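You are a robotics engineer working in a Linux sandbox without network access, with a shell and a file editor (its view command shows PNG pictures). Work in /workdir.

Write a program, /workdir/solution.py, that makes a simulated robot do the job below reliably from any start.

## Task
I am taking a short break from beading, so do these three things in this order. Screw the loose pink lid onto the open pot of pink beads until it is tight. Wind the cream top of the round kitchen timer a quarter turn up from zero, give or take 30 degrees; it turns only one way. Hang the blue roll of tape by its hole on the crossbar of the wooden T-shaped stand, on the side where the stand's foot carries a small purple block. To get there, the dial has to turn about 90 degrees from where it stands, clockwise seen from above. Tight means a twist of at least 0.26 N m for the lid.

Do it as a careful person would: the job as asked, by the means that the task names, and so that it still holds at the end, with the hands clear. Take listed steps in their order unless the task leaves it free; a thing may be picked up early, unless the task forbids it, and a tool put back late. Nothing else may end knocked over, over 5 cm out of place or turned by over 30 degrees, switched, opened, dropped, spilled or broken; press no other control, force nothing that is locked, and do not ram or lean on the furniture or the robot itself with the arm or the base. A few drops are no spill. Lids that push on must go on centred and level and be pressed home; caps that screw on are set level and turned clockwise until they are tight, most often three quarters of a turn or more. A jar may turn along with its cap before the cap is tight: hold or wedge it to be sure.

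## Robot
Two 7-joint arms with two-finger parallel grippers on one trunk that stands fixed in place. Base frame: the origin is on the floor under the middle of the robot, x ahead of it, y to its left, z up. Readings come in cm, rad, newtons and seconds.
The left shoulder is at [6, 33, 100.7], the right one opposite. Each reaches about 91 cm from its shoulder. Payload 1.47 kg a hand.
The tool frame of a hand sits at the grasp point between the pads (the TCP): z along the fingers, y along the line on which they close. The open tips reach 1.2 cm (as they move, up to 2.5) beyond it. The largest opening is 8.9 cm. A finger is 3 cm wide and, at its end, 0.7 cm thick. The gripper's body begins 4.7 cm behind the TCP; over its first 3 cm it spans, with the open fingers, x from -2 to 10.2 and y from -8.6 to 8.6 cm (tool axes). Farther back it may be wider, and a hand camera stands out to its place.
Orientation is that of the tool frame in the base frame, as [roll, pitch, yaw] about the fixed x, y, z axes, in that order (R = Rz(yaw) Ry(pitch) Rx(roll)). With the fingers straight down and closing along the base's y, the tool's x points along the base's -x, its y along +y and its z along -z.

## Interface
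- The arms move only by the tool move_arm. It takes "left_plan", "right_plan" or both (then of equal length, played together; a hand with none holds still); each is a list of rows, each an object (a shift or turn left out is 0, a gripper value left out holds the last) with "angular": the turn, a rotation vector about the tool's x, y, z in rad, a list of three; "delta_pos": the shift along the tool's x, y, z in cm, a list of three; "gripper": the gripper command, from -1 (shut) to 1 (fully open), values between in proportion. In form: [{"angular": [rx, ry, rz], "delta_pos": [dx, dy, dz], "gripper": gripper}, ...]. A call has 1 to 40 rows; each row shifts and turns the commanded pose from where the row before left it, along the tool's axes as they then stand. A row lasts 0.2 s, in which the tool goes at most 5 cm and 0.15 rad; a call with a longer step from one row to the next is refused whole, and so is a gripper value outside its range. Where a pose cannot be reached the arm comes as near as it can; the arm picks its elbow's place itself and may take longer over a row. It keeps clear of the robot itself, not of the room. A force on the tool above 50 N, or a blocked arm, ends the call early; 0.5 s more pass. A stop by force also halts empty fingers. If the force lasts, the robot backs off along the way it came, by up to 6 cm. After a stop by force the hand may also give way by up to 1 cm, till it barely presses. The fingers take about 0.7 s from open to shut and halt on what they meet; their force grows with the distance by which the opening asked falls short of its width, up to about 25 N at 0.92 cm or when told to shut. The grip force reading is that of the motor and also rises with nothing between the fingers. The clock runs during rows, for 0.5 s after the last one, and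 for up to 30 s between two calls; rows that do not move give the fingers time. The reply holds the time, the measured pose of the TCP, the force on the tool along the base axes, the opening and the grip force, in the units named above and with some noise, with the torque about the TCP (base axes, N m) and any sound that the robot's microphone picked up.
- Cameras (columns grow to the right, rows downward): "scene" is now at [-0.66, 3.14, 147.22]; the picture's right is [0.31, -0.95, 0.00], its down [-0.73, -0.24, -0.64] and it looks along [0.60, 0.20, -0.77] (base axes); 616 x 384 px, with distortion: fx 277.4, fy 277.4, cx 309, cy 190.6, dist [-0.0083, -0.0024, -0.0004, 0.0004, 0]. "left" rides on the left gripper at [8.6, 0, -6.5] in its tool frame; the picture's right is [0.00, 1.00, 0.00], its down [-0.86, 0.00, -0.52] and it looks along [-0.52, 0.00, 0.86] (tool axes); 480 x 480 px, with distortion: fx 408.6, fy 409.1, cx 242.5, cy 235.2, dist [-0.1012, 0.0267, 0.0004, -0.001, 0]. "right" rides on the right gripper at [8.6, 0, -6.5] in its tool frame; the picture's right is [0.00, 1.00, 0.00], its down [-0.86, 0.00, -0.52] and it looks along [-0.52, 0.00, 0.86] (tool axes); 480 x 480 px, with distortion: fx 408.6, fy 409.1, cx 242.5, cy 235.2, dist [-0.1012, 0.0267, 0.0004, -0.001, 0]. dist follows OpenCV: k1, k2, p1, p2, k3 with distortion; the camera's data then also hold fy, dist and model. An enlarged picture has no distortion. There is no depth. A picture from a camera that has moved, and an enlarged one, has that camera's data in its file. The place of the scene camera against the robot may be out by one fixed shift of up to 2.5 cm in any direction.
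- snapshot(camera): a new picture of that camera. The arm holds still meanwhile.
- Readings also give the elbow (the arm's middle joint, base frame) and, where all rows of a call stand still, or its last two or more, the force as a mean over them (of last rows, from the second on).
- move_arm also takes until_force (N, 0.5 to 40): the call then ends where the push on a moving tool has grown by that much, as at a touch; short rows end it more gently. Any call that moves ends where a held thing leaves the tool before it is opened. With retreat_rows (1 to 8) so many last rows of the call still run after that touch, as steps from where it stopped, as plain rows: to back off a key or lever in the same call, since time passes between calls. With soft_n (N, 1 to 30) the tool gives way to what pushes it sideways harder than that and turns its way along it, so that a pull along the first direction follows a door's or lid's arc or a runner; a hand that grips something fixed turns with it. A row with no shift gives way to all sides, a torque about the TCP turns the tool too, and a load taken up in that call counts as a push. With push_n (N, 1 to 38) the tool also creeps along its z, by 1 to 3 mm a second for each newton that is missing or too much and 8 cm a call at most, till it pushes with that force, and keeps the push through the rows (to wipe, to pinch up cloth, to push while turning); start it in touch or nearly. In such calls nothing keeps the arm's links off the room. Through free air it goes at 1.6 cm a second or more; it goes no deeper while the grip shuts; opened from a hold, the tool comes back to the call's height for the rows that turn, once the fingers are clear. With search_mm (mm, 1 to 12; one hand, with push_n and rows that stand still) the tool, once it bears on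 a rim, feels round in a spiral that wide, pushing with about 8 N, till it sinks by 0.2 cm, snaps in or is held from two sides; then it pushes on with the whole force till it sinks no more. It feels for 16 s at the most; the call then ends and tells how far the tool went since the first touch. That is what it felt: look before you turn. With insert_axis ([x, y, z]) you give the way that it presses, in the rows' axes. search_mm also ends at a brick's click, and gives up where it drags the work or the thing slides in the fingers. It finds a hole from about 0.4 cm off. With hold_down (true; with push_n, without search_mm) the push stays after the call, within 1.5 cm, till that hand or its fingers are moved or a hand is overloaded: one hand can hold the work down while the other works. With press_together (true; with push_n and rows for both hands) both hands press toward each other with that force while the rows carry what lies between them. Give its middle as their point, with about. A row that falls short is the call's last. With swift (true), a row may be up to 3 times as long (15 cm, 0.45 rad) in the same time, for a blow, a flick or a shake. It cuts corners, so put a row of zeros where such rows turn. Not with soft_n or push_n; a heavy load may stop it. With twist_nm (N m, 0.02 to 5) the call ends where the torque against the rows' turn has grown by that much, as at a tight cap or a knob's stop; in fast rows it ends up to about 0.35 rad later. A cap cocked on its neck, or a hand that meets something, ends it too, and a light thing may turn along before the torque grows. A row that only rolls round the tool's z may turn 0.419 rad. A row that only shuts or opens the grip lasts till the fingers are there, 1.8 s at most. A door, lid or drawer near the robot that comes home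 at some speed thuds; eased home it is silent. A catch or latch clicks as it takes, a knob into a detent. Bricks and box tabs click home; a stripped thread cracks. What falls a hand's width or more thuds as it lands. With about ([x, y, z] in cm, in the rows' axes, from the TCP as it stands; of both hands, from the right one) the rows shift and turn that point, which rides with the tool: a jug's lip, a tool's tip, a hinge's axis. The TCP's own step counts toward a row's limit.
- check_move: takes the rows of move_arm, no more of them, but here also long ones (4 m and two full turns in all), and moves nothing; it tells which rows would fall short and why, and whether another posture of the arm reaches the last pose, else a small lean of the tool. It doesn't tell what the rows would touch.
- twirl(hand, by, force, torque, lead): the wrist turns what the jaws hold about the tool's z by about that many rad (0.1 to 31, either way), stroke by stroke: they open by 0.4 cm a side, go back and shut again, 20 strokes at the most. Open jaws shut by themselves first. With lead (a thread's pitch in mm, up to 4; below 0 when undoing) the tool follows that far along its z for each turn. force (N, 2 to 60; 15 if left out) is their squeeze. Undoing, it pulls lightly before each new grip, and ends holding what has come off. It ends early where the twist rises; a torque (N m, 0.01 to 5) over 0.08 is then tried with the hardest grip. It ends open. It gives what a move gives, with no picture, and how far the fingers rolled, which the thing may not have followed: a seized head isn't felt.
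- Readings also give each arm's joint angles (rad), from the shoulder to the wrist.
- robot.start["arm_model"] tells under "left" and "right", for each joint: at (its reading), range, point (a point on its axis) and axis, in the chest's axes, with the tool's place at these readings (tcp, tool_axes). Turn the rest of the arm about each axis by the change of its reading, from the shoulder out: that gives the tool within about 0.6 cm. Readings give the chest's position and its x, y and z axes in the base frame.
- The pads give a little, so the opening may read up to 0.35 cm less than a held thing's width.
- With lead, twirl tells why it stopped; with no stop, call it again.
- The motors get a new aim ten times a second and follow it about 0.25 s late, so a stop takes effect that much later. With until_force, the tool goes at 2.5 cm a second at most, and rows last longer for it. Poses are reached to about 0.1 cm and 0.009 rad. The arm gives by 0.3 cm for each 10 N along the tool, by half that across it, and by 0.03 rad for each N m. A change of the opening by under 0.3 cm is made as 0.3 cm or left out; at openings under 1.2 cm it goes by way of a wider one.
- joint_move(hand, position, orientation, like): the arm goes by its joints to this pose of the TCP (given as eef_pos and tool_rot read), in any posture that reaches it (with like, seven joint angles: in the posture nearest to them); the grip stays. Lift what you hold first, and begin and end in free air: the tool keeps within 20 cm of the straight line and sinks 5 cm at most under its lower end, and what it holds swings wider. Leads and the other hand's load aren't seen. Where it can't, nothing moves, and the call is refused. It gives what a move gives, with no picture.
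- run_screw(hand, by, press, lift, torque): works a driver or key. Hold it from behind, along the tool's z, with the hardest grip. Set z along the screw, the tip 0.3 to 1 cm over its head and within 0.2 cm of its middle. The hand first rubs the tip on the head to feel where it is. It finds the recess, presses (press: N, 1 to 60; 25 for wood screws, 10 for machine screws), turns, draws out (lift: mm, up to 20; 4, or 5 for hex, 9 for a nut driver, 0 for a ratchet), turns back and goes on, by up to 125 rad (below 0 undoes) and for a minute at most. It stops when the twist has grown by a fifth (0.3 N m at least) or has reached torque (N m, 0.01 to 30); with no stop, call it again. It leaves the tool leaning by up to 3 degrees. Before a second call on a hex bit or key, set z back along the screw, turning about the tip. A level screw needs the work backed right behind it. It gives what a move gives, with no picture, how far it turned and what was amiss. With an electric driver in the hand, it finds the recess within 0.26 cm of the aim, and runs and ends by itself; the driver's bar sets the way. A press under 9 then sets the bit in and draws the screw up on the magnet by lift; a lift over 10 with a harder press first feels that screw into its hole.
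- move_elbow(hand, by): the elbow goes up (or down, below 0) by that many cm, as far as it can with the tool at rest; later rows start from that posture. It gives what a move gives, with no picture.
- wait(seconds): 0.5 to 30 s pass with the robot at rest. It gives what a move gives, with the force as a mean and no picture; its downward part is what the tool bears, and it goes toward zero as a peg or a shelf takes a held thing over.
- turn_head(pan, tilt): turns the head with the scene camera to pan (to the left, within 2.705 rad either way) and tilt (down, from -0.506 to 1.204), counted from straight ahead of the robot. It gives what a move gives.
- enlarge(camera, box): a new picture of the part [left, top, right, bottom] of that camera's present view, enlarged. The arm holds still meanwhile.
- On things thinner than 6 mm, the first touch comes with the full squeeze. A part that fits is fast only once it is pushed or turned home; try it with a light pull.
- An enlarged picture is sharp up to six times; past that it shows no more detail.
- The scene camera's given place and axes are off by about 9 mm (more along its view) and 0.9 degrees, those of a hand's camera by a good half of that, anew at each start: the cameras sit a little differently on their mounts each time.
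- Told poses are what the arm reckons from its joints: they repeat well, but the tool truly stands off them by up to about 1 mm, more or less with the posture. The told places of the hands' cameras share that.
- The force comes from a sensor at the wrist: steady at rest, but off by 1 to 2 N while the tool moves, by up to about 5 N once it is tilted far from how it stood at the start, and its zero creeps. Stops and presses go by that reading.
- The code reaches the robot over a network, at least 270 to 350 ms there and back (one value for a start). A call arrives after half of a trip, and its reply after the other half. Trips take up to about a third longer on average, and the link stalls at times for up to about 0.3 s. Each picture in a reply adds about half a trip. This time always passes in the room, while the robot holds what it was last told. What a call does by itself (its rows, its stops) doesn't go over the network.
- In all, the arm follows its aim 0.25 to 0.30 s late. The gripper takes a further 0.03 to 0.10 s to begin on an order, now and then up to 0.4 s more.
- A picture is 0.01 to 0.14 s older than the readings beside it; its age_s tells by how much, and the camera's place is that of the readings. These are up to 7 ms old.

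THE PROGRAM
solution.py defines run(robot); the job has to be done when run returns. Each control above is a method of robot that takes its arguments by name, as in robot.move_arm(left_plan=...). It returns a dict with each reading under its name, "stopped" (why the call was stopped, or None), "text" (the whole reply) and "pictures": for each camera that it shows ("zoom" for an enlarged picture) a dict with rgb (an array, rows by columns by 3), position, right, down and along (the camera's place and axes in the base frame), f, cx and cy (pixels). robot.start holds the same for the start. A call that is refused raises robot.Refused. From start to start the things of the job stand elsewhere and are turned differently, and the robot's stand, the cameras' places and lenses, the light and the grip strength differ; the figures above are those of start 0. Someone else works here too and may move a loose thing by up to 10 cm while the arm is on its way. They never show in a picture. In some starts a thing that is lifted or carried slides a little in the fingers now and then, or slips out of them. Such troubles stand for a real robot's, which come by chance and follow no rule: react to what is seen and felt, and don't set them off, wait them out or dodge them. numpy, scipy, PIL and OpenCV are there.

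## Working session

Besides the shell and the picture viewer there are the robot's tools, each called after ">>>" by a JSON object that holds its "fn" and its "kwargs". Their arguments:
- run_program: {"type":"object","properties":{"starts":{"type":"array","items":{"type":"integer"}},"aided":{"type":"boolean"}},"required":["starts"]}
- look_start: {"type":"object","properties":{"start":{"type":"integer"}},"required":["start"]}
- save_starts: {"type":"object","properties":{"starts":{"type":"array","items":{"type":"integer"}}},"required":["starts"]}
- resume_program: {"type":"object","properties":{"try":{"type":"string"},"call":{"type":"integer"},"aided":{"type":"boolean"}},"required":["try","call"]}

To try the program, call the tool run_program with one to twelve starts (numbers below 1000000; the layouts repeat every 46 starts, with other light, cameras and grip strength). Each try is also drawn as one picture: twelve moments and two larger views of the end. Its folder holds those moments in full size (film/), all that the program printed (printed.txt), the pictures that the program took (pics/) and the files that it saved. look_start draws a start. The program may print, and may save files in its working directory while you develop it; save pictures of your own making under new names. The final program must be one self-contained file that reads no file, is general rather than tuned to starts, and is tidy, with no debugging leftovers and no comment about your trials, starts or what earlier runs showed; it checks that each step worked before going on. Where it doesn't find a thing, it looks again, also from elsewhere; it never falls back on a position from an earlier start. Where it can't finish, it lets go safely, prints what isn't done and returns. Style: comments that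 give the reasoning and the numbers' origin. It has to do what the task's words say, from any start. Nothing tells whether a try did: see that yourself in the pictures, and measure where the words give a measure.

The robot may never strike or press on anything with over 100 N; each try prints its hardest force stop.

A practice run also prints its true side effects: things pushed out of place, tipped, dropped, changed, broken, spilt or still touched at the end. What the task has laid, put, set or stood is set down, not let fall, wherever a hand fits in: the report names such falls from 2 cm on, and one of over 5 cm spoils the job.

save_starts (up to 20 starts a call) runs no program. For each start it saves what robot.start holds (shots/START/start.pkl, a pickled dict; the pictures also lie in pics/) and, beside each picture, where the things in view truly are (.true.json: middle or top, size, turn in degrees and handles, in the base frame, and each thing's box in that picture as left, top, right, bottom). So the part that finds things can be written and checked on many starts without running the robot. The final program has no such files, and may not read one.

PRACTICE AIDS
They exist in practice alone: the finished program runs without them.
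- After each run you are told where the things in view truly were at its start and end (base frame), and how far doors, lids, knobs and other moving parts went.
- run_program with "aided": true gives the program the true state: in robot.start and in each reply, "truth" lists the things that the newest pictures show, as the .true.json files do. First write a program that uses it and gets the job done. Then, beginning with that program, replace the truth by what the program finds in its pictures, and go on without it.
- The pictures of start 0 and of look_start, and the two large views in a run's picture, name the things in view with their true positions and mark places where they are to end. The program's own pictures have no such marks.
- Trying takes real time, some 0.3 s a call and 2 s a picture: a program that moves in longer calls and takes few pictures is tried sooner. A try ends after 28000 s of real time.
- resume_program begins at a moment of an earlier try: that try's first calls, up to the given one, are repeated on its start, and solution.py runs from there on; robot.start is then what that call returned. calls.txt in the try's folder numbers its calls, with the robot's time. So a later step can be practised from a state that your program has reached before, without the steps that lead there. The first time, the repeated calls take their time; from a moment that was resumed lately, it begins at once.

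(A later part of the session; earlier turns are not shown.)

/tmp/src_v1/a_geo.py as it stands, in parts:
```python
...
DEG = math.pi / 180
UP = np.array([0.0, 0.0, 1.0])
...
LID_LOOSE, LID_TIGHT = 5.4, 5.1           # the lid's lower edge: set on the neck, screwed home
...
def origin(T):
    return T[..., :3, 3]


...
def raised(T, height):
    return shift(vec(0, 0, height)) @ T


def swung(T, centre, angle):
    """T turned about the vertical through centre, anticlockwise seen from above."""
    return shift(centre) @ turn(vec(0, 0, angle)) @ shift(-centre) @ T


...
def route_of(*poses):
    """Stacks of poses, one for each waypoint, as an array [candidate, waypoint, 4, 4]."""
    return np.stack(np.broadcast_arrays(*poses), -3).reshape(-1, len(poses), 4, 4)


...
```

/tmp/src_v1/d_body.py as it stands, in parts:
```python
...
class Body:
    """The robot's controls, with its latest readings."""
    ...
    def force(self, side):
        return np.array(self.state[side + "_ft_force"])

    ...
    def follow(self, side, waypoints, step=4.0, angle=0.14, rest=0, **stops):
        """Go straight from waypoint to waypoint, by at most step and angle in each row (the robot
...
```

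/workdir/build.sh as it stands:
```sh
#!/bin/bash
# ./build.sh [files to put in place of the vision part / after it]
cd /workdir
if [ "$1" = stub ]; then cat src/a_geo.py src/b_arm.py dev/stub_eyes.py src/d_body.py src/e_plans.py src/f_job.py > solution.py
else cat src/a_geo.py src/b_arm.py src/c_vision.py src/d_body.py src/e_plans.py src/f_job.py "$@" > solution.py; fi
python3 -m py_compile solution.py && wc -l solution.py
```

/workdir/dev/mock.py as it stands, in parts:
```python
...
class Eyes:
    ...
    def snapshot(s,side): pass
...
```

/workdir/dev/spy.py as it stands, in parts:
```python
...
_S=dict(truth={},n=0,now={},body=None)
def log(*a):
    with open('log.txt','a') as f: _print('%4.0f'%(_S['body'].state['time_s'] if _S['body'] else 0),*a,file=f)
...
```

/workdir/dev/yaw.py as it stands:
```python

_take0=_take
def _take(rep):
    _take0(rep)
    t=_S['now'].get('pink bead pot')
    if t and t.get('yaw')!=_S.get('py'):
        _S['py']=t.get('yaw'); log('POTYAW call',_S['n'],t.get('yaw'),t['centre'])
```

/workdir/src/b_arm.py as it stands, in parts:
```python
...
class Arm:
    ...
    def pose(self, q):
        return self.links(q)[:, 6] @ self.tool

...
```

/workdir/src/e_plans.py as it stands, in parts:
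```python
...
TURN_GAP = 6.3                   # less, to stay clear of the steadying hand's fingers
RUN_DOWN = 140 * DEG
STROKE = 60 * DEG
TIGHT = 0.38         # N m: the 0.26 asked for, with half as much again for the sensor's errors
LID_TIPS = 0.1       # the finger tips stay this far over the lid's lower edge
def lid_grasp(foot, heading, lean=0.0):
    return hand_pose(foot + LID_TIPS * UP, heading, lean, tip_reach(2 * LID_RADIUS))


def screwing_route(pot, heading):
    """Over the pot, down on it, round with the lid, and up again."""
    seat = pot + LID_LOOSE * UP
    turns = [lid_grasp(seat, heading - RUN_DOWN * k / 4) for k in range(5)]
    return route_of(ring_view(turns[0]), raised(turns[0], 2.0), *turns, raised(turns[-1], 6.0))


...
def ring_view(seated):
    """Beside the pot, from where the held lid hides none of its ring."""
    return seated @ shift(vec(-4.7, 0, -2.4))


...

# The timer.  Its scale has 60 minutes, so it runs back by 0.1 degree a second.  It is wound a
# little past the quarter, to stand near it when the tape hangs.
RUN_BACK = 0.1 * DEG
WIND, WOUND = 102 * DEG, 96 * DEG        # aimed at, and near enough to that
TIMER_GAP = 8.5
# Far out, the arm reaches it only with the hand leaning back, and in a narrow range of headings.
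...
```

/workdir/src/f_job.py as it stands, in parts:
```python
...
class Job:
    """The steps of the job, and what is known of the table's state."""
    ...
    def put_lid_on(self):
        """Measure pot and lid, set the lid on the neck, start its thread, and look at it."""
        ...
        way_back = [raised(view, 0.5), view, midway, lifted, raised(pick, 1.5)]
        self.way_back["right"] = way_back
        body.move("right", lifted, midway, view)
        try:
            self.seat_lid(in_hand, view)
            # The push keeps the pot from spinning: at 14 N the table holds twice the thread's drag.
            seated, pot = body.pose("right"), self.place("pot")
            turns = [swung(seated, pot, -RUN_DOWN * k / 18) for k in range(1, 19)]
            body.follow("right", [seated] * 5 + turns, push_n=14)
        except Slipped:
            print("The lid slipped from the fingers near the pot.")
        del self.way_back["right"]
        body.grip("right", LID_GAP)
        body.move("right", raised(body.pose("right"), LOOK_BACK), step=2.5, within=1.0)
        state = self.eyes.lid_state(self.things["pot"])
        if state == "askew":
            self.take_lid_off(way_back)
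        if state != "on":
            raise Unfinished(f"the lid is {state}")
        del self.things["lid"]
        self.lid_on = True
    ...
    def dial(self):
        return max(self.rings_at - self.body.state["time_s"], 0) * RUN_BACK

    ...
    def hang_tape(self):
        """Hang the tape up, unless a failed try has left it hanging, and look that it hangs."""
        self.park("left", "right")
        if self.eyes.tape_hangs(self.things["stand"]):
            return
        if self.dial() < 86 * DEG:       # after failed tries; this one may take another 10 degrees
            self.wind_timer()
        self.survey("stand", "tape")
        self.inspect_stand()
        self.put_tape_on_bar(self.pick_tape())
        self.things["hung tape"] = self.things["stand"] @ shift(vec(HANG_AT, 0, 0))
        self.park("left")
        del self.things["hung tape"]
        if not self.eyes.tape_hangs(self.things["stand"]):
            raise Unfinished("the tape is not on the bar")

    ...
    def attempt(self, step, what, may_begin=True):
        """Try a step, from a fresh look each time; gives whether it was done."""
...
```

```bash
cd /workdir && cp -r src /tmp/src_v2 && python3 - <<'EOF'
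def sub(path,a,b):
    t=open(path).read(); assert t.count(a)==1,(path,a,t.count(a)); open(path,'w').write(t.replace(a,b))
sub('src/e_plans.py','''RUN_DOWN = 140 * DEG
''','''RUN_DOWN = 140 * DEG
POT_CREEP = 13 * DEG     # even a pressed or held pot creeps along, by some 5 % of the lid's turn
''')
sub('src/e_plans.py','''    """Over the pot, down on it, round with the lid, and up again."""
    seat = pot + LID_LOOSE * UP
    turns = [lid_grasp(seat, heading - RUN_DOWN * k / 4) for k in range(5)]
    return route_of(ring_view(turns[0]), raised(turns[0], 2.0), *turns, raised(turns[-1], 6.0))
''','''    """Over the pot, down on it, round with the lid, a little back, and up again."""
    seat = pot + LID_LOOSE * UP
    turns = [lid_grasp(seat, heading - RUN_DOWN * k / 4) for k in range(5)]
    away = raised(lid_grasp(seat, heading - RUN_DOWN + POT_CREEP), 6.0)
    return route_of(ring_view(turns[0]), raised(turns[0], 2.0), *turns, away)
''')
sub('src/f_job.py','''            body.follow("right", [seated] * 5 + turns, push_n=14)
''','''            body.follow("right", [seated] * 5 + turns, push_n=14)
            # With the push taken off, the pot turns with the lid, which makes up for its creep.
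            eased = raised(body.pose("right"), 0.1)
            body.follow("right", [eased, swung(eased, origin(eased), POT_CREEP)])
''')
EOF
grep -n "def swung" -A6 src/a_geo.py; ./build.sh dev/spy.py dev/yaw.py
```

```text
105:def swung(T, centre, angle):
106-    """T turned about the vertical through centre, anticlockwise seen from above."""
107-    return shift(centre) @ turn(vec(0, 0, angle)) @ shift(-centre) @ T
108-
109-
110-def hand_pose(point, heading, lean=0.0, reach=0.0):
111-    """A tool pose with point lying reach beyond the TCP.
2157 solution.py
```

>>> {"fn": "run_program", "kwargs": {"starts": [340,346,347,351], "aided": true}}

```text
start 340: the program ran to its end; ended at 442 s after 254 calls; force stops 0; side effects: none; picture: runs/048_start340/film.png
truly, at the start (base frame, cm): pink bead pot middle [66.3, -18.2, 78.0], turned 89.0 degrees; dial middle [58.0, -1.8, 79.8], turned to 0.0 degrees (shut 0.0, open 355.0); masking tape middle [66.2, 43.1, 76.2], turned 158.0 degrees; stand's bar top [76.5, 22.2, 92.8], turned 79.0 degrees; kitchen timer middle [58.0, -1.8, 76.7], turned 28.0 degrees; lid middle [58.0, -25.0, 75.6], turned -90.0 degrees; loose blue loom band middle [74.4, -17.1, 75.1]; bracelet stand middle [75.6, 17.3, 85.1], turned 79.0 degrees; loose blue loom band middle [74.9, -21.0, 75.1]; loom base middle [74.5, 20.4, 76.8], turned 79.0 degrees; loose blue loom band middle [76.5, -15.0, 75.1]; loose blue loom band middle [76.8, -16.9, 75.2]; loose blue loom band middle [76.7, -21.1, 75.1]; loose blue loom band middle [77.5, -18.8, 75.1]; tool drawer middle [64.2, -23.0, 65.1], slid to 0.0 (shut 0.0, open 28.0); loose blue loom band middle [78.1, -17.9, 75.1]
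truly, at the end (base frame, cm): pink bead pot middle [67.2, -17.9, 78.0], turned 78.0 degrees; dial middle [57.3, -2.1, 79.8], turned to 73.5 degrees (shut 0.0, open 355.0); masking tape middle [77.1, 21.8, 89.0], turned 173.0 degrees; stand's bar top [77.2, 21.7, 92.8], turned 73.0 degrees
truly, parts that move: dial turns from 0 (shut) to 355 (open) degrees: 0 at the start, 0 to 91.5 on the way, 73.5 at the end; tool drawer slides from 0 (shut) to 280 (open) mm: 0 at the start, 0 to 0 on the way, 0 at the end; kitchen scale tare button slides from 0 (shut) to 2 (open) mm: -0 at the start, -0 to -0 on the way, -0 at the end; band drawer slides from 0 (shut) to 280 (open) mm: 0 at the start, 0 to 0 on the way, 0 at the end; band box lid turns from 0 (shut) to 115 (open) degrees: 115 at the start, 115 to 115 on the way, 115 at the end
The lid is tight: it bore 0.44 N m.
While trying to hang up the tape: the tape is not on the bar.
All is done.

start 346: the program ran to its end; ended at 383 s after 221 calls; force stops 0; side effects: none; picture: runs/048_start346/film.png
truly, at the start (base frame, cm): pink bead pot middle [53.4, 2.9, 78.0], turned 132.0 degrees; dial middle [59.4, -15.5, 79.8], turned to 0.0 degrees (shut 0.0, open 355.0); masking tape middle [54.4, 25.4, 76.2], turned 28.0 degrees; stand's bar top [73.2, 7.2, 92.8], turned 7.0 degrees; kitchen timer middle [59.4, -15.5, 76.7], turned -98.0 degrees; lid middle [58.0, -25.0, 75.6], turned -90.0 degrees; bracelet stand middle [68.2, 6.6, 85.1], turned 7.0 degrees; loose blue loom band middle [74.4, -17.2, 75.1]; loose blue loom band middle [74.9, -21.0, 75.1]; loose blue loom band middle [76.5, -15.0, 75.1]; loose blue loom band middle [76.8, -16.9, 75.2]; loose blue loom band middle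 [76.7, -21.1, 75.1]; loom base middle [70.8, 8.6, 76.8], turned 7.0 degrees; loose blue loom band middle [77.5, -18.8, 75.1]; tool drawer middle [64.2, -23.0, 65.1], slid to 0.0 (shut 0.0, open 28.0); loose blue loom band middle [78.1, -17.9, 75.1]
truly, at the end (base frame, cm): pink bead pot middle [53.9, 2.3, 78.0], turned 116.0 degrees; dial middle [59.5, -15.5, 79.8], turned to 92.6 degrees (shut 0.0, open 355.0); masking tape middle [73.7, 7.2, 89.1], turned 70.0 degrees; stand's bar top [73.2, 7.2, 92.8], turned 7.0 degrees
truly, parts that move: dial turns from 0 (shut) to 355 (open) degrees: 0 at the start, 0 to 100.8 on the way, 92.6 at the end; tool drawer slides from 0 (shut) to 280 (open) mm: 0 at the start, 0 to 0 on the way, 0 at the end; band box lid turns from 0 (shut) to 115 (open) degrees: 115 at the start, 115 to 115 on the way, 115 at the end; band drawer slides from 0 (shut) to 280 (open) mm: 0 at the start, 0 to 0 on the way, 0 at the end
The lid is tight: it bore 0.42 N m.
All is done.

start 347: the program ran to its end; ended at 303 s after 181 calls; force stops 0; side effects: none; picture: runs/048_start347/film.png
truly, at the start (base frame, cm): pink bead pot middle [43.4, -28.1, 78.0], turned -12.0 degrees; dial middle [66.8, -9.2, 79.8], turned to 0.0 degrees (shut 0.0, open 355.0); masking tape middle [49.2, 33.8, 76.2], turned -113.0 degrees; stand's bar top [78.1, 16.0, 92.8], turned -2.0 degrees; lid middle [53.0, -30.0, 75.6], turned -90.0 degrees
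truly, at the end (base frame, cm): pink bead pot middle [43.6, -27.8, 78.0], turned -11.0 degrees; dial middle [66.7, -9.8, 79.8], turned to 77.4 degrees (shut 0.0, open 355.0); masking tape middle [78.2, 16.0, 89.0], turned -114.0 degrees; stand's bar top [78.1, 16.0, 92.8], turned -2.0 degrees
truly, parts that move: dial turns from 0 (shut) to 355 (open) degrees: 0 at the start, 0 to 85.5 on the way, 77.4 at the end; tool drawer slides from 0 (shut) to 280 (open) mm: 0 at the start, 0 to 0 on the way, 0 at the end; band drawer slides from 0 (shut) to 280 (open) mm: 0 at the start, 0 to 0 on the way, 0 at the end
The lid is tight: it bore 0.41 N m.
All is done.

start 351: the program ran to its end; ended at 373 s after 221 calls; force stops 0; side effects: none; picture: runs/048_start351/film.png
truly, at the start (base frame, cm): pink bead pot middle [51.7, -3.4, 78.0], turned 87.0 degrees; dial middle [50.8, 5.1, 79.8], turned to 0.0 degrees (shut 0.0, open 355.0); masking tape middle [55.9, 33.0, 76.2], turned -71.0 degrees; stand's bar top [59.9, 11.5, 92.8], turned -176.0 degrees; lid middle [58.0, -20.0, 75.6], turned -90.0 degrees; kitchen timer middle [50.8, 5.1, 76.7], turned 113.0 degrees; bracelet stand middle [64.9, 11.9, 85.1], turned -176.0 degrees; loom base middle [62.2, 10.0, 76.8], turned -176.0 degrees; loose blue loom band middle [74.4, -12.2, 75.1]; loose blue loom band middle [74.9, -16.0, 75.1]
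truly, at the end (base frame, cm): pink bead pot middle [51.9, -3.4, 78.0], turned 74.0 degrees; dial middle [50.7, 4.8, 79.8], turned to 88.4 degrees (shut 0.0, open 355.0); masking tape middle [59.3, 11.5, 89.0], turned -70.0 degrees; stand's bar top [59.9, 11.5, 92.8], turned -175.0 degrees
truly, parts that move: dial turns from 0 (shut) to 355 (open) degrees: 0 at the start, 0 to 96 on the way, 88.4 at the end; tool drawer slides from 0 (shut) to 280 (open) mm: 0 at the start, 0 to 0 on the way, 0 at the end; band drawer slides from 0 (shut) to 280 (open) mm: 0 at the start, 0 to 0 on the way, 0 at the end
The lid is tight: it bore 0.40 N m.
All is done.
```

```bash
cd /workdir && ./build.sh >/dev/null; for s in 340 346 347 351; do grep "POTYAW" runs/048_start$s/log.txt | awk '{printf "%s ", $5}'; echo; done; sed -n '/put the pot back/,$p' runs/048_start340/log.txt | grep -v "scene"; echo; sed -n '/put the pot back/,/== wind/p' runs/048_start347/log.txt
```

```text
89.0 77.0 78.0 
132.0 121.0 122.0 116.0 
-12.0 -11.0 
87.0 83.0 74.0 
 267 == put the pot back True {'pink bead pot': 78.0, 'kitchen timer': 28.0} 0.0
 286   see 169 left timer 0.98 [-0.15  0.07] moved 0.2 
 293 grasp left timer 6.21 27.4
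 309 dial forces [0.3, 0.2, 4.5, 9.0, 7.2, 12.1, 10.6, 11.3, 10.6, 1.9, 0.2]
 309 wound left 101 stroke 102 lean 1 [ 0.3   0.73  0.39  1.5  -0.3   0.98 -2.05]
 315   see 183 left timer 1.00 [-0.13  0.07] moved 0.7 
 315 == wind the timer True {'pink bead pot': 78.0, 'kitchen timer': 12.0} 86.2
 319 hangs 187 False 0.00 [23.55 13.91  1.2 ]
 332   see 196 left stand 0.86 [-0.03  0.15] moved 0.1 yaw 0
 332     purple left 34
 334 tape plan [[66.0, 43.0, 78.0], [69.0, 39.0, 78.0], [77.0, 29.0, 92.0]]
 348   see 201 left tape 0.87 [-0.12  0.13] moved 0.1 
 350   see 203 left tape 0.84 [-0.05  0.09] moved 0.1 
 356 grasp left tape 2.11 27.7
 360 held 208 tape 0.66 slid [-0.12 -0.22 -0.09] tipped 0.5 err [-0.06 -0.44  0.32] tilt 89.2 true 91
 364   stop move_arm stopped in row 1 (left hand): the held thing left the tool; the comman {'until_force': 4}
 371 hangs 218 False 0.09 [ 7.77 -7.87  1.2 ]
 371 PRINT While trying to hang up the tape: the tape is not on the bar.
 371 hangs 220 False 0.09 [ 7.77 -7.87  1.2 ]
 371 FALLEN 0.82 [-0.01  0.14  0.22] tilt 2 0
 386   see 230 left stand 0.75 [-0.14  0.15] moved 0.1 yaw -0
 386     purple left 33
 388 tape plan [[85.0, 24.0, 78.0], [81.0, 35.0, 78.0], [79.0, 28.0, 92.0]]
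 400   see 234 left tape 1.00 [ 0.09 -0.09] moved 0.2 
 400 tape plan [[85.0, 24.0, 78.0], [81.0, 35.0, 78.0], [79.0, 28.0, 92.0]]
 412   see 237 left tape 1.00 [ 0.04 -0.1 ] moved 0.1 
 414   see 239 left tape 0.90 [ 0.06 -0.05] moved 0.1 
 419 grasp left tape 2.27 28.2
 424 held 243 tape 0.62 slid [ 0.04  0.38 -0.05] tipped 9.4 err [0.03 0.02 0.57] tilt 80.9 true 89
 433   stop move_arm stopped in row 6 (left hand): the force on the tool changed by as much {'until_force': 2.5}
 433   at left [74.68 23.92 85.86] {'until_force': 2.5}
 441 hangs 254 True 0.62 [ 4.96 -0.03 14.  ]
 441 == hang up the tape True {'pink bead pot': 78.0, 'kitchen timer': 12.0} 73.5
 441 == clear the hands True {'pink bead pot': 78.0, 'kitchen timer': 12.0} 73.5
 441 PRINT All is done.

 193 == put the pot back True {'pink bead pot': -11.0, 'kitchen timer': 89.0} 0.0
 198   see 127 scene stand 0.77 [0.06 0.06] moved 0.0 yaw 1
 198     purple scene 43
 198   see 128 scene closed_pot 1.00 [-0.06  0.05] moved 0.1 
 198   see 129 scene timer 0.95 [-0.04  0.1 ] moved 0.0 
 198   see 130 scene tape 0.92 [-0.15 -0.04] moved 0.0 
 213   see 134 right timer 1.00 [-0.01  0.12] moved 0.0 
 220 grasp right timer 6.11 22.7
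 234 dial forces [0.4, 2.2, 6.7, 11.0, 9.6, 10.3, 9.6, 9.1, 4.5, -0.1]
 234 wound right 101 stroke 102 lean 0 [ 0.56  0.8  -0.28  1.35  0.24  1.03 -0.6 ]
 240   see 148 right timer 1.00 [-0.01  0.14] moved 0.6 
 240 == wind the timer True {'pink bead pot': -11.0, 'kitchen timer': 70.0} 83.7
```

View /workdir/runs/048_start340/film.png

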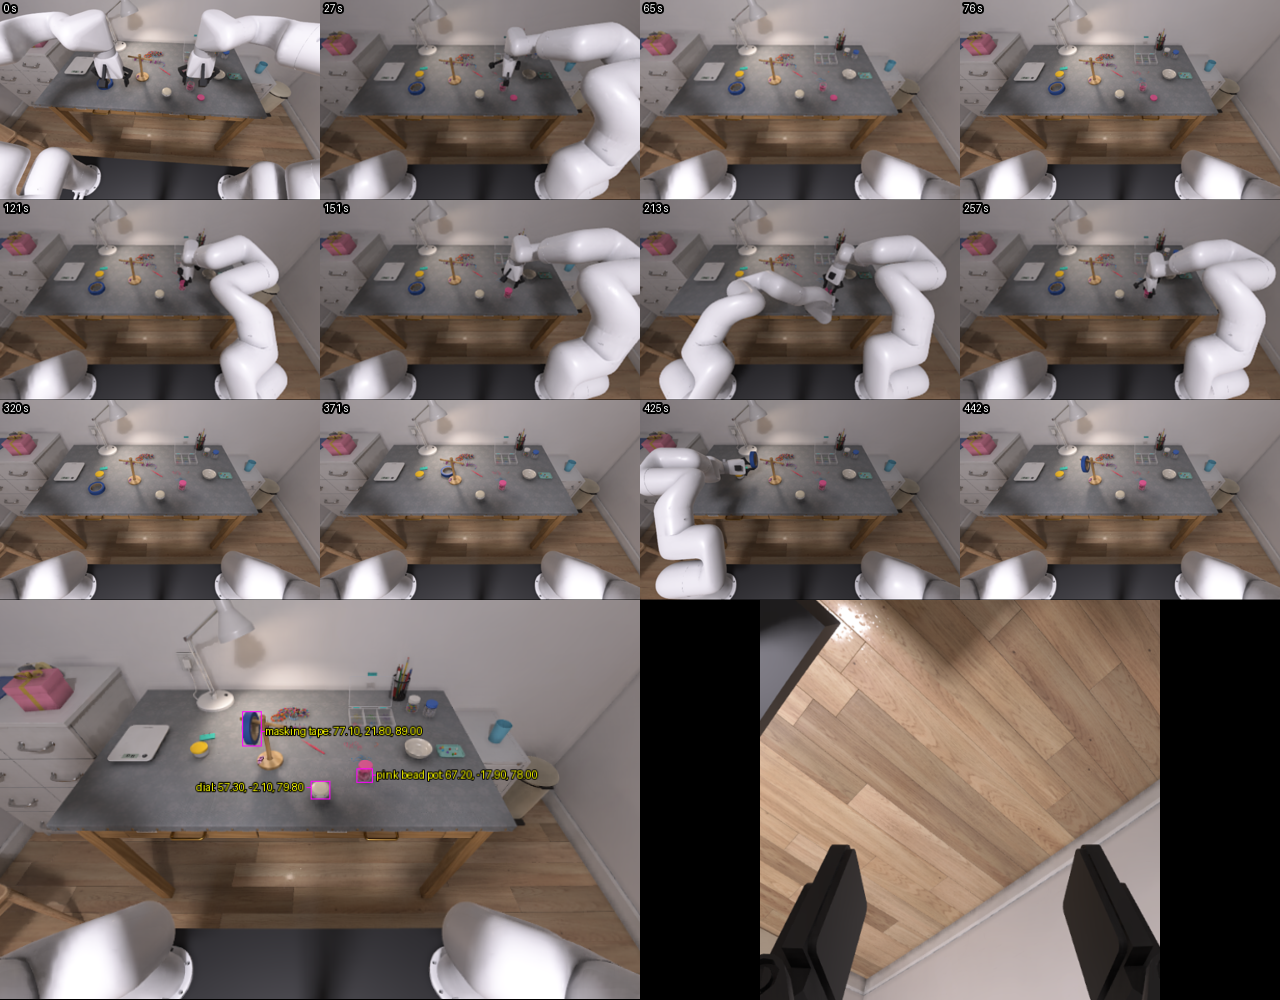

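```bash
cd /workdir && python3 - <<'EOF'
def sub(path,a,b):
    t=open(path).read(); assert t.count(a)==1,(path,a,t.count(a)); open(path,'w').write(t.replace(a,b))
sub('src/e_plans.py','''# The timer.  Its scale has 60 minutes, so it runs back by 0.1 degree a second.  It is wound a
# little past the quarter, to stand near it when the tape hangs.
RUN_BACK = 0.1 * DEG
WIND, WOUND = 102 * DEG, 96 * DEG        # aimed at, and near enough to that
''','''# The timer.  Its scale has 60 minutes, so it runs back by 0.1 degree a second, some 10 degrees
# while the tape is hung, and its base may creep along by about as much.  So the hand turns
# past the quarter, though by well under the 30 degrees allowed.
RUN_BACK = 0.1 * DEG
WIND, WOUND = 108 * DEG, 102 * DEG       # aimed at, and near enough to that
''')
sub('src/f_job.py','''        if self.dial() < 86 * DEG:       # after failed tries; this one may take another 10 degrees
''','''        if self.dial() < 90 * DEG:       # after failed tries; this one may take another 10 degrees
''')
EOF
./build.sh && md5sum solution.py && awk 'length>100' solution.py | wc -l && sed -n 1,60p dev/mock.py && nproc
```

```text
2067 solution.py
fa359e46fd94f95213c83d5937cec2c0  solution.py
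0
"""kinematic mock: runs the Job's planning on layouts (true or random), reporting failures"""
import os; os.environ['OMP_NUM_THREADS']='1'
import sys,time,io,contextlib,traceback
sys.path.insert(0,'/workdir/dev')
import lay
for f in ('a_geo','b_arm','d_body','e_plans','f_job'): exec(compile(open(f'/workdir/src/{f}.py').read(),f,'exec'))
def log(*a): pass
_pt=plan_tape; INFO=[]
def plan_tape(arm,tape,room):
    t=time.time(); p=_pt(arm,tape,room); fr=p.carry@inverse(p.grasp); c=carry(fr,np.array([[0,0,1.25]]))[:,0]
    n=p.way[:3,2]; INFO.append('over %.1f'%(-3.8*n[0]*n[2]/np.sqrt(1-n[2]**2))); INFO.append('lift %.1f n%d high %.0f t%.0f'%(fr[0,2,3]-tape[2,3],len(fr),length(np.diff(c[:,:2],axis=0))[int(fr[0,2,3]<78):].sum(),time.time()-t)); return p
class Refused(Exception): pass
class Mock:
    Refused=Refused
    def __init__(s,st,W):
        s.start=dict(st); s.W=W; s.arms={h:Arm(st,h) for h in ('left','right')}; s.q={h:np.array(st[h+'_joint angles']) for h in s.arms}
        s.gap={h:8.9 for h in s.arms}; s.t=0; s.held={}; s.turned=0; s.press={h:None for h in s.arms}; s.jm=0; s.minclear=99; s.moves=[]
    def T(s,h): return s.arms[h].pose(s.q[h][None])[0]
    def rep(s,stopped=None):
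        r={'time_s':s.t,'stopped':stopped}
        for h in s.arms:
            T=s.T(h); r[h+'_eef_pos']=origin(T).tolist(); r[h+'_tool_rot']=Rotation.from_matrix(T[:3,:3]).as_euler('xyz').tolist()
            r[h+'_joint angles']=s.q[h].tolist(); r[h+'_finger_gap']=s.gap[h]
            r[h+'_ft_force']=[0,0,0 if s.press[h] is None else 33*(s.press[h]-T[2,3])]
            r[h+'_torque']=[0,0,max(0,s.turned/DEG-255)*0.015 if s.held.get(h,('',))[0]=='lid' else 0]
        return r
    def turn_head(s,**k): return s.rep()
    def joint_move(s,hand,position,orientation,like):
        s.q[hand]=np.array(like); s.t+=2; s.jm+=1; return s.rep()
    def move_arm(s,left_plan=None,right_plan=None,until_force=None,**k):
        h='left' if left_plan else 'right'; T=s.T(h); s.t+=0.85
        for r in left_plan or right_plan:
            s.t+=0.2
            if 'gripper' in r:
                g=(r['gripper']+1)*8.9/2; s.t+=1
                if g==0:
                    tip=origin(backed(T,-2.2)); d={n:length(tip-origin(s.W[n])-z*UP) for n,z in (('pot',2.4),('lid',0.1),('timer',4.3))}
                    d['timer']=length(tip-origin(s.W['timer'])-4.8*UP)-0.6; d['tape']=abs(length(tip-origin(s.W['tape']))-4.4); n=min(d,key=d.get)
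                    if d[n]>1.3: print('missed',d); s.gap[h]=0; continue
                    s.gap[h]={'pot':5.15,'lid':4.9,'timer':6.15,'tape':2.2}[n]; s.held[h]=(n,inverse(T)@s.W[n])
                    if n=='timer': s.press[h]=T[2,3]
                    if n=='pot' and h=='right': s.moves.append(origin(s.W['pot'])[:2].round())
                else:
                    s.gap[h]=g; s.held.pop(h,None); s.press[h]=None
            if 'delta_pos' in r:
                assert length(np.array(r['delta_pos']))<=5 and length(np.array(r['angular']))<=0.15,r
                N=T@shift(r['delta_pos'])@turn(r['angular']); n=s.held.get(h,('',))[0]
                if n=='lid' and length(origin(s.W['lid']-s.W['pot'])[:2])<0.3:
                    if until_force and (N@s.held[h][1])[2,3]<TABLE+5.35: return s.rep('force')
                    if s.W['lid'][2,3]<TABLE+5.7: s.turned-=rotvec_of(N@inverse(T))[2]
                if n=='pot' and until_force and (N@s.held[h][1])[2,3]<TABLE-0.05: return s.rep('force')
                q,ok=s.arms[h].solve(s.q[h][None],N[None],10); s.q[h]=q[0]; T=N
                if n and n!='timer':
                    new=s.T(h)@s.held[h][1]
                    if n=='pot' and s.turned>1: s.W['lid']=new@inverse(s.W['pot'])@s.W['lid']
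                    s.W[n]=new
        return s.rep()
class Tab:
    def __init__(s,e): s.e=e
    def to_clutter(s,p): return np.full(p.shape[:-1],50.0)
2
```

```bash
cd /workdir && cp solution.py /tmp/solution_v3.py && diff /tmp/solution_v2.py solution.py
```

```text
1123a1124
> POT_CREEP = 13 * DEG     # even a pressed or held pot creeps along, by some 5 % of the lid's turn
1134c1135
<     """Over the pot, down on it, round with the lid, and up again."""
---
>     """Over the pot, down on it, round with the lid, a little back, and up again."""
1137c1138,1139
<     return route_of(ring_view(turns[0]), raised(turns[0], 2.0), *turns, raised(turns[-1], 6.0))
---
>     away = raised(lid_grasp(seat, heading - RUN_DOWN + POT_CREEP), 6.0)
>     return route_of(ring_view(turns[0]), raised(turns[0], 2.0), *turns, away)
1248,1249c1250,1252
< # The timer.  Its scale has 60 minutes, so it runs back by 0.1 degree a second.  It is wound a
< # little past the quarter, to stand near it when the tape hangs.
---
> # The timer.  Its scale has 60 minutes, so it runs back by 0.1 degree a second, some 10 degrees
> # while the tape is hung, and its base may creep along by about as much.  So the hand turns
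> # past the quarter, though by well under the 30 degrees allowed.
1251c1254
< WIND, WOUND = 102 * DEG, 96 * DEG        # aimed at, and near enough to that
---
> WIND, WOUND = 108 * DEG, 102 * DEG       # aimed at, and near enough to that
1775a1779,1781
>             # With the push taken off, the pot turns with the lid, which makes up for its creep.
>             eased = raised(body.pose("right"), 0.1)
>             body.follow("right", [eased, swung(eased, origin(eased), POT_CREEP)])
2022c2028
<         if self.dial() < 86 * DEG:       # after failed tries; this one may take another 10 degrees
---
>         if self.dial() < 90 * DEG:       # after failed tries; this one may take another 10 degrees
```

>>> {"fn": "run_program", "kwargs": {"starts": [400,401,402,403,404,405,406,407,408,409,410,411]}}

```text
start 400: the program ran to its end; ended at 381 s after 220 calls; force stops 0; side effects: none; picture: runs/049_start400/film.png
truly, at the start (base frame, cm): pink bead pot middle [72.5, -7.3, 78.0], turned -70.0 degrees; dial middle [56.1, -7.6, 79.8], turned to 0.0 degrees (shut 0.0, open 355.0); masking tape middle [55.8, 27.4, 76.2], turned 88.0 degrees; stand's bar top [77.2, 18.8, 92.8], turned 97.0 degrees; kitchen timer middle [56.1, -7.6, 76.7], turned -13.0 degrees; bracelet stand middle [77.8, 13.9, 85.1], turned 97.0 degrees; loom base middle [75.8, 16.5, 76.8], turned 97.0 degrees
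truly, at the end (base frame, cm): pink bead pot middle [72.6, -7.4, 78.0], turned -87.0 degrees; dial middle [56.0, -7.6, 79.8], turned to 91.9 degrees (shut 0.0, open 355.0); masking tape middle [77.1, 19.4, 88.9], turned 19.0 degrees; stand's bar top [77.2, 18.9, 92.8], turned 97.0 degrees
truly, parts that move: dial turns from 0 (shut) to 355 (open) degrees: 0 at the start, 0 to 100.9 on the way, 91.9 at the end; tool drawer slides from 0 (shut) to 280 (open) mm: 0 at the start, 0 to 0 on the way, 0 at the end; band drawer slides from 0 (shut) to 280 (open) mm: 0 at the start, 0 to 0 on the way, 0 at the end; kitchen scale tare button slides from 0 (shut) to 2 (open) mm: -0 at the start, -0 to -0 on the way, -0 at the end
The lid is tight: it bore 0.43 N m.
All is done.

start 401: the program ran to its end; ended at 340 s after 200 calls; force stops 0; side effects: none; picture: runs/049_start401/film.png
truly, at the start (base frame, cm): pink bead pot middle [54.6, -13.9, 78.0], turned -2.0 degrees; dial middle [74.1, -34.4, 79.8], turned to 0.0 degrees (shut 0.0, open 355.0); masking tape middle [62.6, 30.2, 76.2], turned -102.0 degrees; stand's bar top [61.1, 11.4, 92.8], turned -164.0 degrees; lid middle [58.0, -30.0, 75.6], turned -90.0 degrees; bracelet stand middle [65.9, 12.8, 85.1], turned -164.0 degrees; loom base middle [63.6, 10.4, 76.8], turned -164.0 degrees
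truly, at the end (base frame, cm): pink bead pot middle [54.6, -13.9, 78.0], turned 0.0 degrees; dial middle [73.8, -34.8, 79.8], turned to 91.1 degrees (shut 0.0, open 355.0); masking tape middle [60.5, 11.3, 89.0], turned 93.0 degrees; stand's bar top [61.1, 11.4, 92.8], turned -164.0 degrees
truly, parts that move: dial turns from 0 (shut) to 355 (open) degrees: 0 at the start, 0 to 100.4 on the way, 91.1 at the end; tool drawer slides from 0 (shut) to 280 (open) mm: 0 at the start, 0 to 0 on the way, 0 at the end; kitchen scale tare button slides from 0 (shut) to 2 (open) mm: -0 at the start, -0 to -0 on the way, -0 at the end; band drawer slides from 0 (shut) to 280 (open) mm: 0 at the start, 0 to 0 on the way, 0 at the end
The lid is tight: it bore 0.42 N m.
All is done.

start 402: the program ran to its end; ended at 418 s after 241 calls; force stops 0; side effects: none; picture: runs/049_start402/film.png
truly, at the start (base frame, cm): pink bead pot middle [62.7, -3.8, 78.0], turned 150.0 degrees; dial middle [79.0, 15.6, 79.8], turned to 0.0 degrees (shut 0.0, open 355.0); masking tape middle [55.9, 37.0, 76.2], turned 31.0 degrees; stand's bar top [66.6, 13.1, 92.8], turned 7.0 degrees; bracelet stand middle [61.6, 12.5, 85.1], turned 7.0 degrees; lid middle [58.0, -20.0, 75.6], turned -90.0 degrees; loom base middle [64.2, 14.5, 76.8], turned 7.0 degrees
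truly, at the end (base frame, cm): pink bead pot middle [63.2, -3.4, 78.0], turned 138.0 degrees; dial middle [79.2, 15.4, 79.8], turned to 93.5 degrees (shut 0.0, open 355.0); masking tape middle [67.3, 13.3, 89.1], turned 69.0 degrees; stand's bar top [66.6, 13.2, 92.8], turned 8.0 degrees
truly, parts that move: dial turns from 0 (shut) to 355 (open) degrees: 0 at the start, 0 to 100.2 on the way, 93.5 at the end; tool drawer slides from 0 (shut) to 280 (open) mm: 0 at the start, 0 to 0 on the way, 0 at the end; band drawer slides from 0 (shut) to 280 (open) mm: 0 at the start, 0 to 0 on the way, 0 at the end; kitchen scale tare button slides from 0 (shut) to 2 (open) mm: -0 at the start, -0 to -0 on the way, -0 at the end
The lid is tight: it bore 0.43 N m.
All is done.

start 403: the program ran to its end; ended at 365 s after 221 calls; force stops 0; side effects: none; picture: runs/049_start403/film.png
truly, at the start (base frame, cm): pink bead pot middle [55.9, -14.4, 78.0], turned -44.0 degrees; dial middle [67.3, -27.7, 79.8], turned to 0.0 degrees (shut 0.0, open 355.0); masking tape middle [56.4, 30.7, 76.2], turned -20.0 degrees; stand's bar top [61.9, -0.3, 92.8], turned -89.0 degrees; bracelet stand middle [61.8, 4.7, 85.1], turned -89.0 degrees; loom base middle [63.5, 1.9, 76.8], turned -89.0 degrees; lid middle [58.0, -25.0, 75.6], turned -90.0 degrees; kitchen timer middle [67.3, -27.7, 76.7], turned 54.0 degrees
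truly, at the end (base frame, cm): pink bead pot middle [56.3, -14.5, 78.0], turned -58.0 degrees; dial middle [67.2, -27.9, 79.8], turned to 96.0 degrees (shut 0.0, open 355.0); masking tape middle [61.9, -0.7, 89.0], turned -28.0 degrees; stand's bar top [61.9, -0.3, 92.8], turned -89.0 degrees
truly, parts that move: dial turns from 0 (shut) to 355 (open) degrees: 0 at the start, 0 to 107.2 on the way, 96 at the end; tool drawer slides from 0 (shut) to 280 (open) mm: 0 at the start, 0 to 0 on the way, 0 at the end; band drawer slides from 0 (shut) to 280 (open) mm: 0 at the start, 0 to 0 on the way, 0 at the end
The lid is tight: it bore 0.42 N m.
While trying to hang up the tape: it slipped from the fingers.
All is done.

start 404: the program ran to its end; ended at 427 s after 259 calls; force stops 0; side effects: none; picture: runs/049_start404/film.png
truly, at the start (base frame, cm): pink bead pot middle [54.2, -5.9, 78.0], turned 168.0 degrees; dial middle [87.2, 11.4, 79.8], turned to 0.0 degrees (shut 0.0, open 355.0); masking tape middle [71.5, 31.3, 76.2], turned -40.0 degrees; stand's bar top [71.6, 11.9, 92.8], turned 108.0 degrees; lid middle [63.0, -25.0, 75.6], turned -90.0 degrees; bracelet stand middle [73.2, 7.1, 85.1], turned 108.0 degrees; loom base middle [70.7, 9.3, 76.8], turned 108.0 degrees
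truly, at the end (base frame, cm): pink bead pot middle [54.9, -5.8, 78.0], turned 163.0 degrees; dial middle [87.3, 11.2, 79.8], turned to 98.3 degrees (shut 0.0, open 355.0); masking tape middle [71.5, 12.5, 89.0], turned 31.0 degrees; stand's bar top [71.6, 11.9, 92.8], turned 108.0 degrees
truly, parts that move: dial turns from 0 (shut) to 355 (open) degrees: 0 at the start, 0 to 106.1 on the way, 98.3 at the end; tool drawer slides from 0 (shut) to 280 (open) mm: 0 at the start, 0 to 0 on the way, 0 at the end; band drawer slides from 0 (shut) to 280 (open) mm: 0 at the start, 0 to 0 on the way, 0 at the end
The lid is tight: it bore 0.45 N m.
All is done.

start 405: the program ran to its end; ended at 323 s after 185 calls; force stops 0; side effects: none; picture: runs/049_start405/film.png
truly, at the start (base frame, cm): pink bead pot middle [52.2, -11.2, 78.0], turned -180.0 degrees; dial middle [66.0, -34.3, 79.8], turned to 0.0 degrees (shut 0.0, open 355.0); masking tape middle [54.3, 22.4, 76.2], turned 22.0 degrees; bracelet stand middle [76.9, 18.8, 85.1], turned 100.0 degrees; loom base middle [74.8, 21.3, 76.8], turned 100.0 degrees
truly, at the end (base frame, cm): pink bead pot middle [52.9, -10.7, 78.0], turned 174.0 degrees; dial middle [66.1, -34.6, 79.8], turned to 101.4 degrees (shut 0.0, open 355.0); masking tape middle [76.0, 24.5, 89.0], turned -152.0 degrees; stand's bar top [76.1, 23.7, 92.8], turned 100.0 degrees
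truly, parts that move: dial turns from 0 (shut) to 355 (open) degrees: 0 at the start, 0 to 108.6 on the way, 101.4 at the end; tool drawer slides from 0 (shut) to 280 (open) mm: 0 at the start, 0 to 0 on the way, 0 at the end; band drawer slides from 0 (shut) to 280 (open) mm: 0 at the start, 0 to 0 on the way, 0 at the end; band box lid turns from 0 (shut) to 115 (open) degrees: 115 at the start, 115 to 115 on the way, 115 at the end
The lid is tight: it bore 0.42 N m.
All is done.

start 406: the program ran to its end; ended at 407 s after 230 calls; force stops 0; side effects: none; picture: runs/049_start406/film.png
truly, at the start (base frame, cm): pink bead pot middle [76.7, -34.0, 78.0], turned 71.0 degrees; dial middle [60.2, -21.2, 79.8], turned to 0.0 degrees (shut 0.0, open 355.0); masking tape middle [59.8, 25.5, 76.2], turned -16.0 degrees; stand's bar top [69.0, -1.0, 92.8], turned 62.0 degrees; bracelet stand middle [66.6, -5.4, 85.1], turned 62.0 degrees; loom base middle [66.5, -2.1, 76.8], turned 62.0 degrees; kitchen timer middle [60.2, -21.2, 76.7], turned -3.0 degrees
truly, at the end (base frame, cm): pink bead pot middle [77.4, -33.7, 78.0], turned 57.0 degrees; dial middle [60.2, -21.6, 79.8], turned to 99.2 degrees (shut 0.0, open 355.0); masking tape middle [69.2, -0.4, 89.0], turned -14.0 degrees; stand's bar top [69.0, -1.0, 92.8], turned 62.0 degrees
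truly, parts that move: dial turns from 0 (shut) to 355 (open) degrees: 0 at the start, 0 to 108.3 on the way, 99.2 at the end; tool drawer slides from 0 (shut) to 280 (open) mm: 0 at the start, 0 to 0 on the way, 0 at the end; band drawer slides from 0 (shut) to 280 (open) mm: 0 at the start, 0 to 0 on the way, 0 at the end; band box lid turns from 0 (shut) to 115 (open) degrees: 115 at the start, 115 to 115 on the way, 115 at the end
The lid is tight: it bore 0.42 N m.
All is done.

start 407: the program ran to its end; ended at 444 s after 251 calls; force stops 0; side effects: none; picture: runs/049_start407/film.png
truly, at the start (base frame, cm): pink bead pot middle [65.0, -38.6, 78.0], turned -60.0 degrees; dial middle [81.8, 15.2, 79.8], turned to 0.0 degrees (shut 0.0, open 355.0); masking tape middle [59.6, 36.4, 76.2], turned 118.0 degrees; stand's bar top [65.8, 14.3, 92.8], turned 96.0 degrees; lid middle [58.0, -25.0, 75.6], turned -90.0 degrees; bracelet stand middle [66.3, 9.3, 85.1], turned 96.0 degrees; loom base middle [64.3, 11.9, 76.8], turned 96.0 degrees
truly, at the end (base frame, cm): pink bead pot middle [65.1, -38.4, 78.0], turned -59.0 degrees; dial middle [81.9, 14.9, 79.8], turned to 96.4 degrees (shut 0.0, open 355.0); masking tape middle [65.6, 15.2, 89.0], turned 45.0 degrees; stand's bar top [65.7, 14.3, 92.8], turned 97.0 degrees
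truly, parts that move: dial turns from 0 (shut) to 355 (open) degrees: 0 at the start, 0 to 104.4 on the way, 96.4 at the end; tool drawer slides from 0 (shut) to 280 (open) mm: 0 at the start, 0 to 0 on the way, 0 at the end; kitchen scale tare button slides from 0 (shut) to 2 (open) mm: -0 at the start, -0 to -0 on the way, -0 at the end; band drawer slides from 0 (shut) to 280 (open) mm: 0 at the start, 0 to 0 on the way, 0 at the end
The lid is tight: it bore 0.42 N m.
All is done.

start 408: the program ran to its end; ended at 384 s after 223 calls; force stops 0; side effects: none; picture: runs/049_start408/film.png
truly, at the start (base frame, cm): pink bead pot middle [71.1, -27.3, 78.0], turned 34.0 degrees; dial middle [61.3, -6.6, 79.8], turned to 0.0 degrees (shut 0.0, open 355.0); masking tape middle [57.9, 35.0, 76.2], turned 52.0 degrees; kitchen timer middle [61.3, -6.6, 76.7], turned 37.0 degrees
truly, at the end (base frame, cm): pink bead pot middle [71.6, -27.5, 78.0], turned 28.0 degrees; dial middle [60.8, -6.5, 79.8], turned to 86.5 degrees (shut 0.0, open 355.0); masking tape middle [77.8, 17.4, 88.9], turned 37.0 degrees; stand's bar top [78.2, 17.0, 92.8], turned 141.0 degrees
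truly, parts that move: dial turns from 0 (shut) to 355 (open) degrees: 0 at the start, 0 to 97.8 on the way, 86.5 at the end; tool drawer slides from 0 (shut) to 280 (open) mm: 0 at the start, 0 to 0 on the way, 0 at the end; band drawer slides from 0 (shut) to 280 (open) mm: 0 at the start, 0 to 0 on the way, 0 at the end; kitchen scale tare button slides from 0 (shut) to 2 (open) mm: -0 at the start, -0 to -0 on the way, -0 at the end; band box lid turns from 0 (shut) to 115 (open) degrees: 115 at the start, 115 to 115 on the way, 115 at the end
The lid is tight: it bore 0.44 N m.
All is done.

start 409: the program ran to its end; ended at 362 s after 213 calls; force stops 0; side effects: none; picture: runs/049_start409/film.png
truly, at the start (base frame, cm): pink bead pot middle [63.9, 7.3, 78.0], turned 114.0 degrees; dial middle [77.5, -5.3, 79.8], turned to 0.0 degrees (shut 0.0, open 355.0); masking tape middle [62.5, 43.1, 76.2], turned 67.0 degrees; stand's bar top [77.0, 31.3, 92.8], turned 91.0 degrees; lid middle [63.0, -20.0, 75.6], turned -90.0 degrees; kitchen timer middle [77.5, -5.3, 76.7], turned -97.0 degrees; loose blue loom band middle [79.4, -12.1, 75.1]; loose blue loom band middle [79.9, -16.0, 75.1]
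truly, at the end (base frame, cm): pink bead pot middle [62.7, 6.6, 78.0], turned 100.0 degrees; dial middle [77.9, -5.9, 79.8], turned to 97.8 degrees (shut 0.0, open 355.0); masking tape middle [77.0, 31.6, 89.0], turned 14.0 degrees; stand's bar top [77.0, 31.3, 92.8], turned 91.0 degrees
truly, parts that move: dial turns from 0 (shut) to 355 (open) degrees: 0 at the start, 0 to 105.2 on the way, 97.8 at the end; tool drawer slides from 0 (shut) to 280 (open) mm: 0 at the start, 0 to 0 on the way, 0 at the end; kitchen scale tare button slides from 0 (shut) to 2 (open) mm: -0 at the start, -0 to -0 on the way, -0 at the end; band drawer slides from 0 (shut) to 280 (open) mm: 0 at the start, 0 to 0 on the way, 0 at the end; band box lid turns from 0 (shut) to 115 (open) degrees: 115 at the start, 115 to 115 on the way, 115 at the end
The lid is tight: it bore 0.39 N m.
All is done.

start 410: the program ran to its end; ended at 506 s after 315 calls; force stops 0; side effects: none; picture: runs/049_start410/film.png
truly, at the start (base frame, cm): pink bead pot middle [75.3, -25.8, 78.0], turned 108.0 degrees; dial middle [86.3, 18.8, 79.8], turned to 0.0 degrees (shut 0.0, open 355.0); masking tape middle [59.8, 42.5, 76.2], turned 8.0 degrees; stand's bar top [70.4, 17.8, 92.8], turned 55.0 degrees; bracelet stand middle [67.5, 13.7, 85.1], turned 55.0 degrees
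truly, at the end (base frame, cm): pink bead pot middle [75.9, -25.6, 78.0], turned 91.0 degrees; dial middle [86.5, 18.7, 79.8], turned to 103.1 degrees (shut 0.0, open 355.0); masking tape middle [70.7, 18.3, 89.0], turned -21.0 degrees; stand's bar top [70.4, 17.8, 92.8], turned 55.0 degrees
truly, parts that move: dial turns from 0 (shut) to 355 (open) degrees: 0 at the start, 0 to 110.1 on the way, 103.1 at the end; tool drawer slides from 0 (shut) to 280 (open) mm: 0 at the start, 0 to 0 on the way, 0 at the end; band drawer slides from 0 (shut) to 280 (open) mm: 0 at the start, 0 to 0 on the way, 0 at the end; kitchen scale tare button slides from 0 (shut) to 2 (open) mm: -0 at the start, -0 to -0 on the way, -0 at the end
The lid is tight: it bore 0.41 N m.
All is done.

start 411: the program ran to its end; ended at 412 s after 230 calls; force stops 0; side effects: none; picture: runs/049_start411/film.png
truly, at the start (base frame, cm): pink bead pot middle [62.1, -18.0, 78.0], turned 138.0 degrees; dial middle [73.4, -32.9, 79.8], turned to 0.0 degrees (shut 0.0, open 355.0); masking tape middle [55.0, 20.9, 76.2], turned 176.0 degrees; stand's bar top [55.4, 1.7, 92.8], turned -157.0 degrees; bracelet stand middle [60.0, 3.6, 85.1], turned -157.0 degrees; lid middle [53.0, -30.0, 75.6], turned -90.0 degrees; loom base middle [58.0, 1.0, 76.8], turned -157.0 degrees
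truly, at the end (base frame, cm): pink bead pot middle [62.8, -17.8, 78.0], turned 121.0 degrees; dial middle [73.6, -33.2, 79.8], turned to 95.6 degrees (shut 0.0, open 355.0); masking tape middle [55.4, 1.6, 88.9], turned 118.0 degrees; stand's bar top [55.4, 1.7, 92.8], turned -157.0 degrees
truly, parts that move: dial turns from 0 (shut) to 355 (open) degrees: 0 at the start, 0 to 107.1 on the way, 95.6 at the end; tool drawer slides from 0 (shut) to 280 (open) mm: 0 at the start, 0 to 0 on the way, 0 at the end; band drawer slides from 0 (shut) to 280 (open) mm: 0 at the start, 0 to 0 on the way, 0 at the end; band box lid turns from 0 (shut) to 115 (open) degrees: 115 at the start, 115 to 115 on the way, 115 at the end
The lid is tight: it bore 0.41 N m.
All is done.
```

```bash
cd /workdir && cat > dev/x5.py <<'EOF'

_rows0=Body.rows
def _rows5(s,side,rows,**k):
    def yaw(tag):
        r=s.robot.snapshot(camera='right'); t=[t for t in r['truth'] if t['name']=='pink bead pot']; l=[t for t in r['truth'] if t['name']=='lid' and abs(t['size'][0]-4.9)<0.3]
        log('YAW',tag,t and (t[0]['yaw'],t[0]['centre'],t[0]['tilt']),l and (l[0]['yaw'],l[0]['centre']),'F',s.force('right'),origin(s.pose('right')))
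    if k.get('push_n')==14: yaw('before')
    r=_rows0(s,side,rows,**k)
    if k.get('push_n')==14: yaw('after push'); _S['next']=2
    elif _S.get('next'): _S['next']-=1; yaw('then')
    return r
Body.rows=_rows5
def run(robot):
    job=Job(robot); job.attempt(job.leave_start,'a'); job.attempt(job.get_ready,'b'); job.put_lid_on()
EOF
./build.sh dev/spy.py dev/yaw.py dev/x5.py
```

```text
2172 solution.py
```

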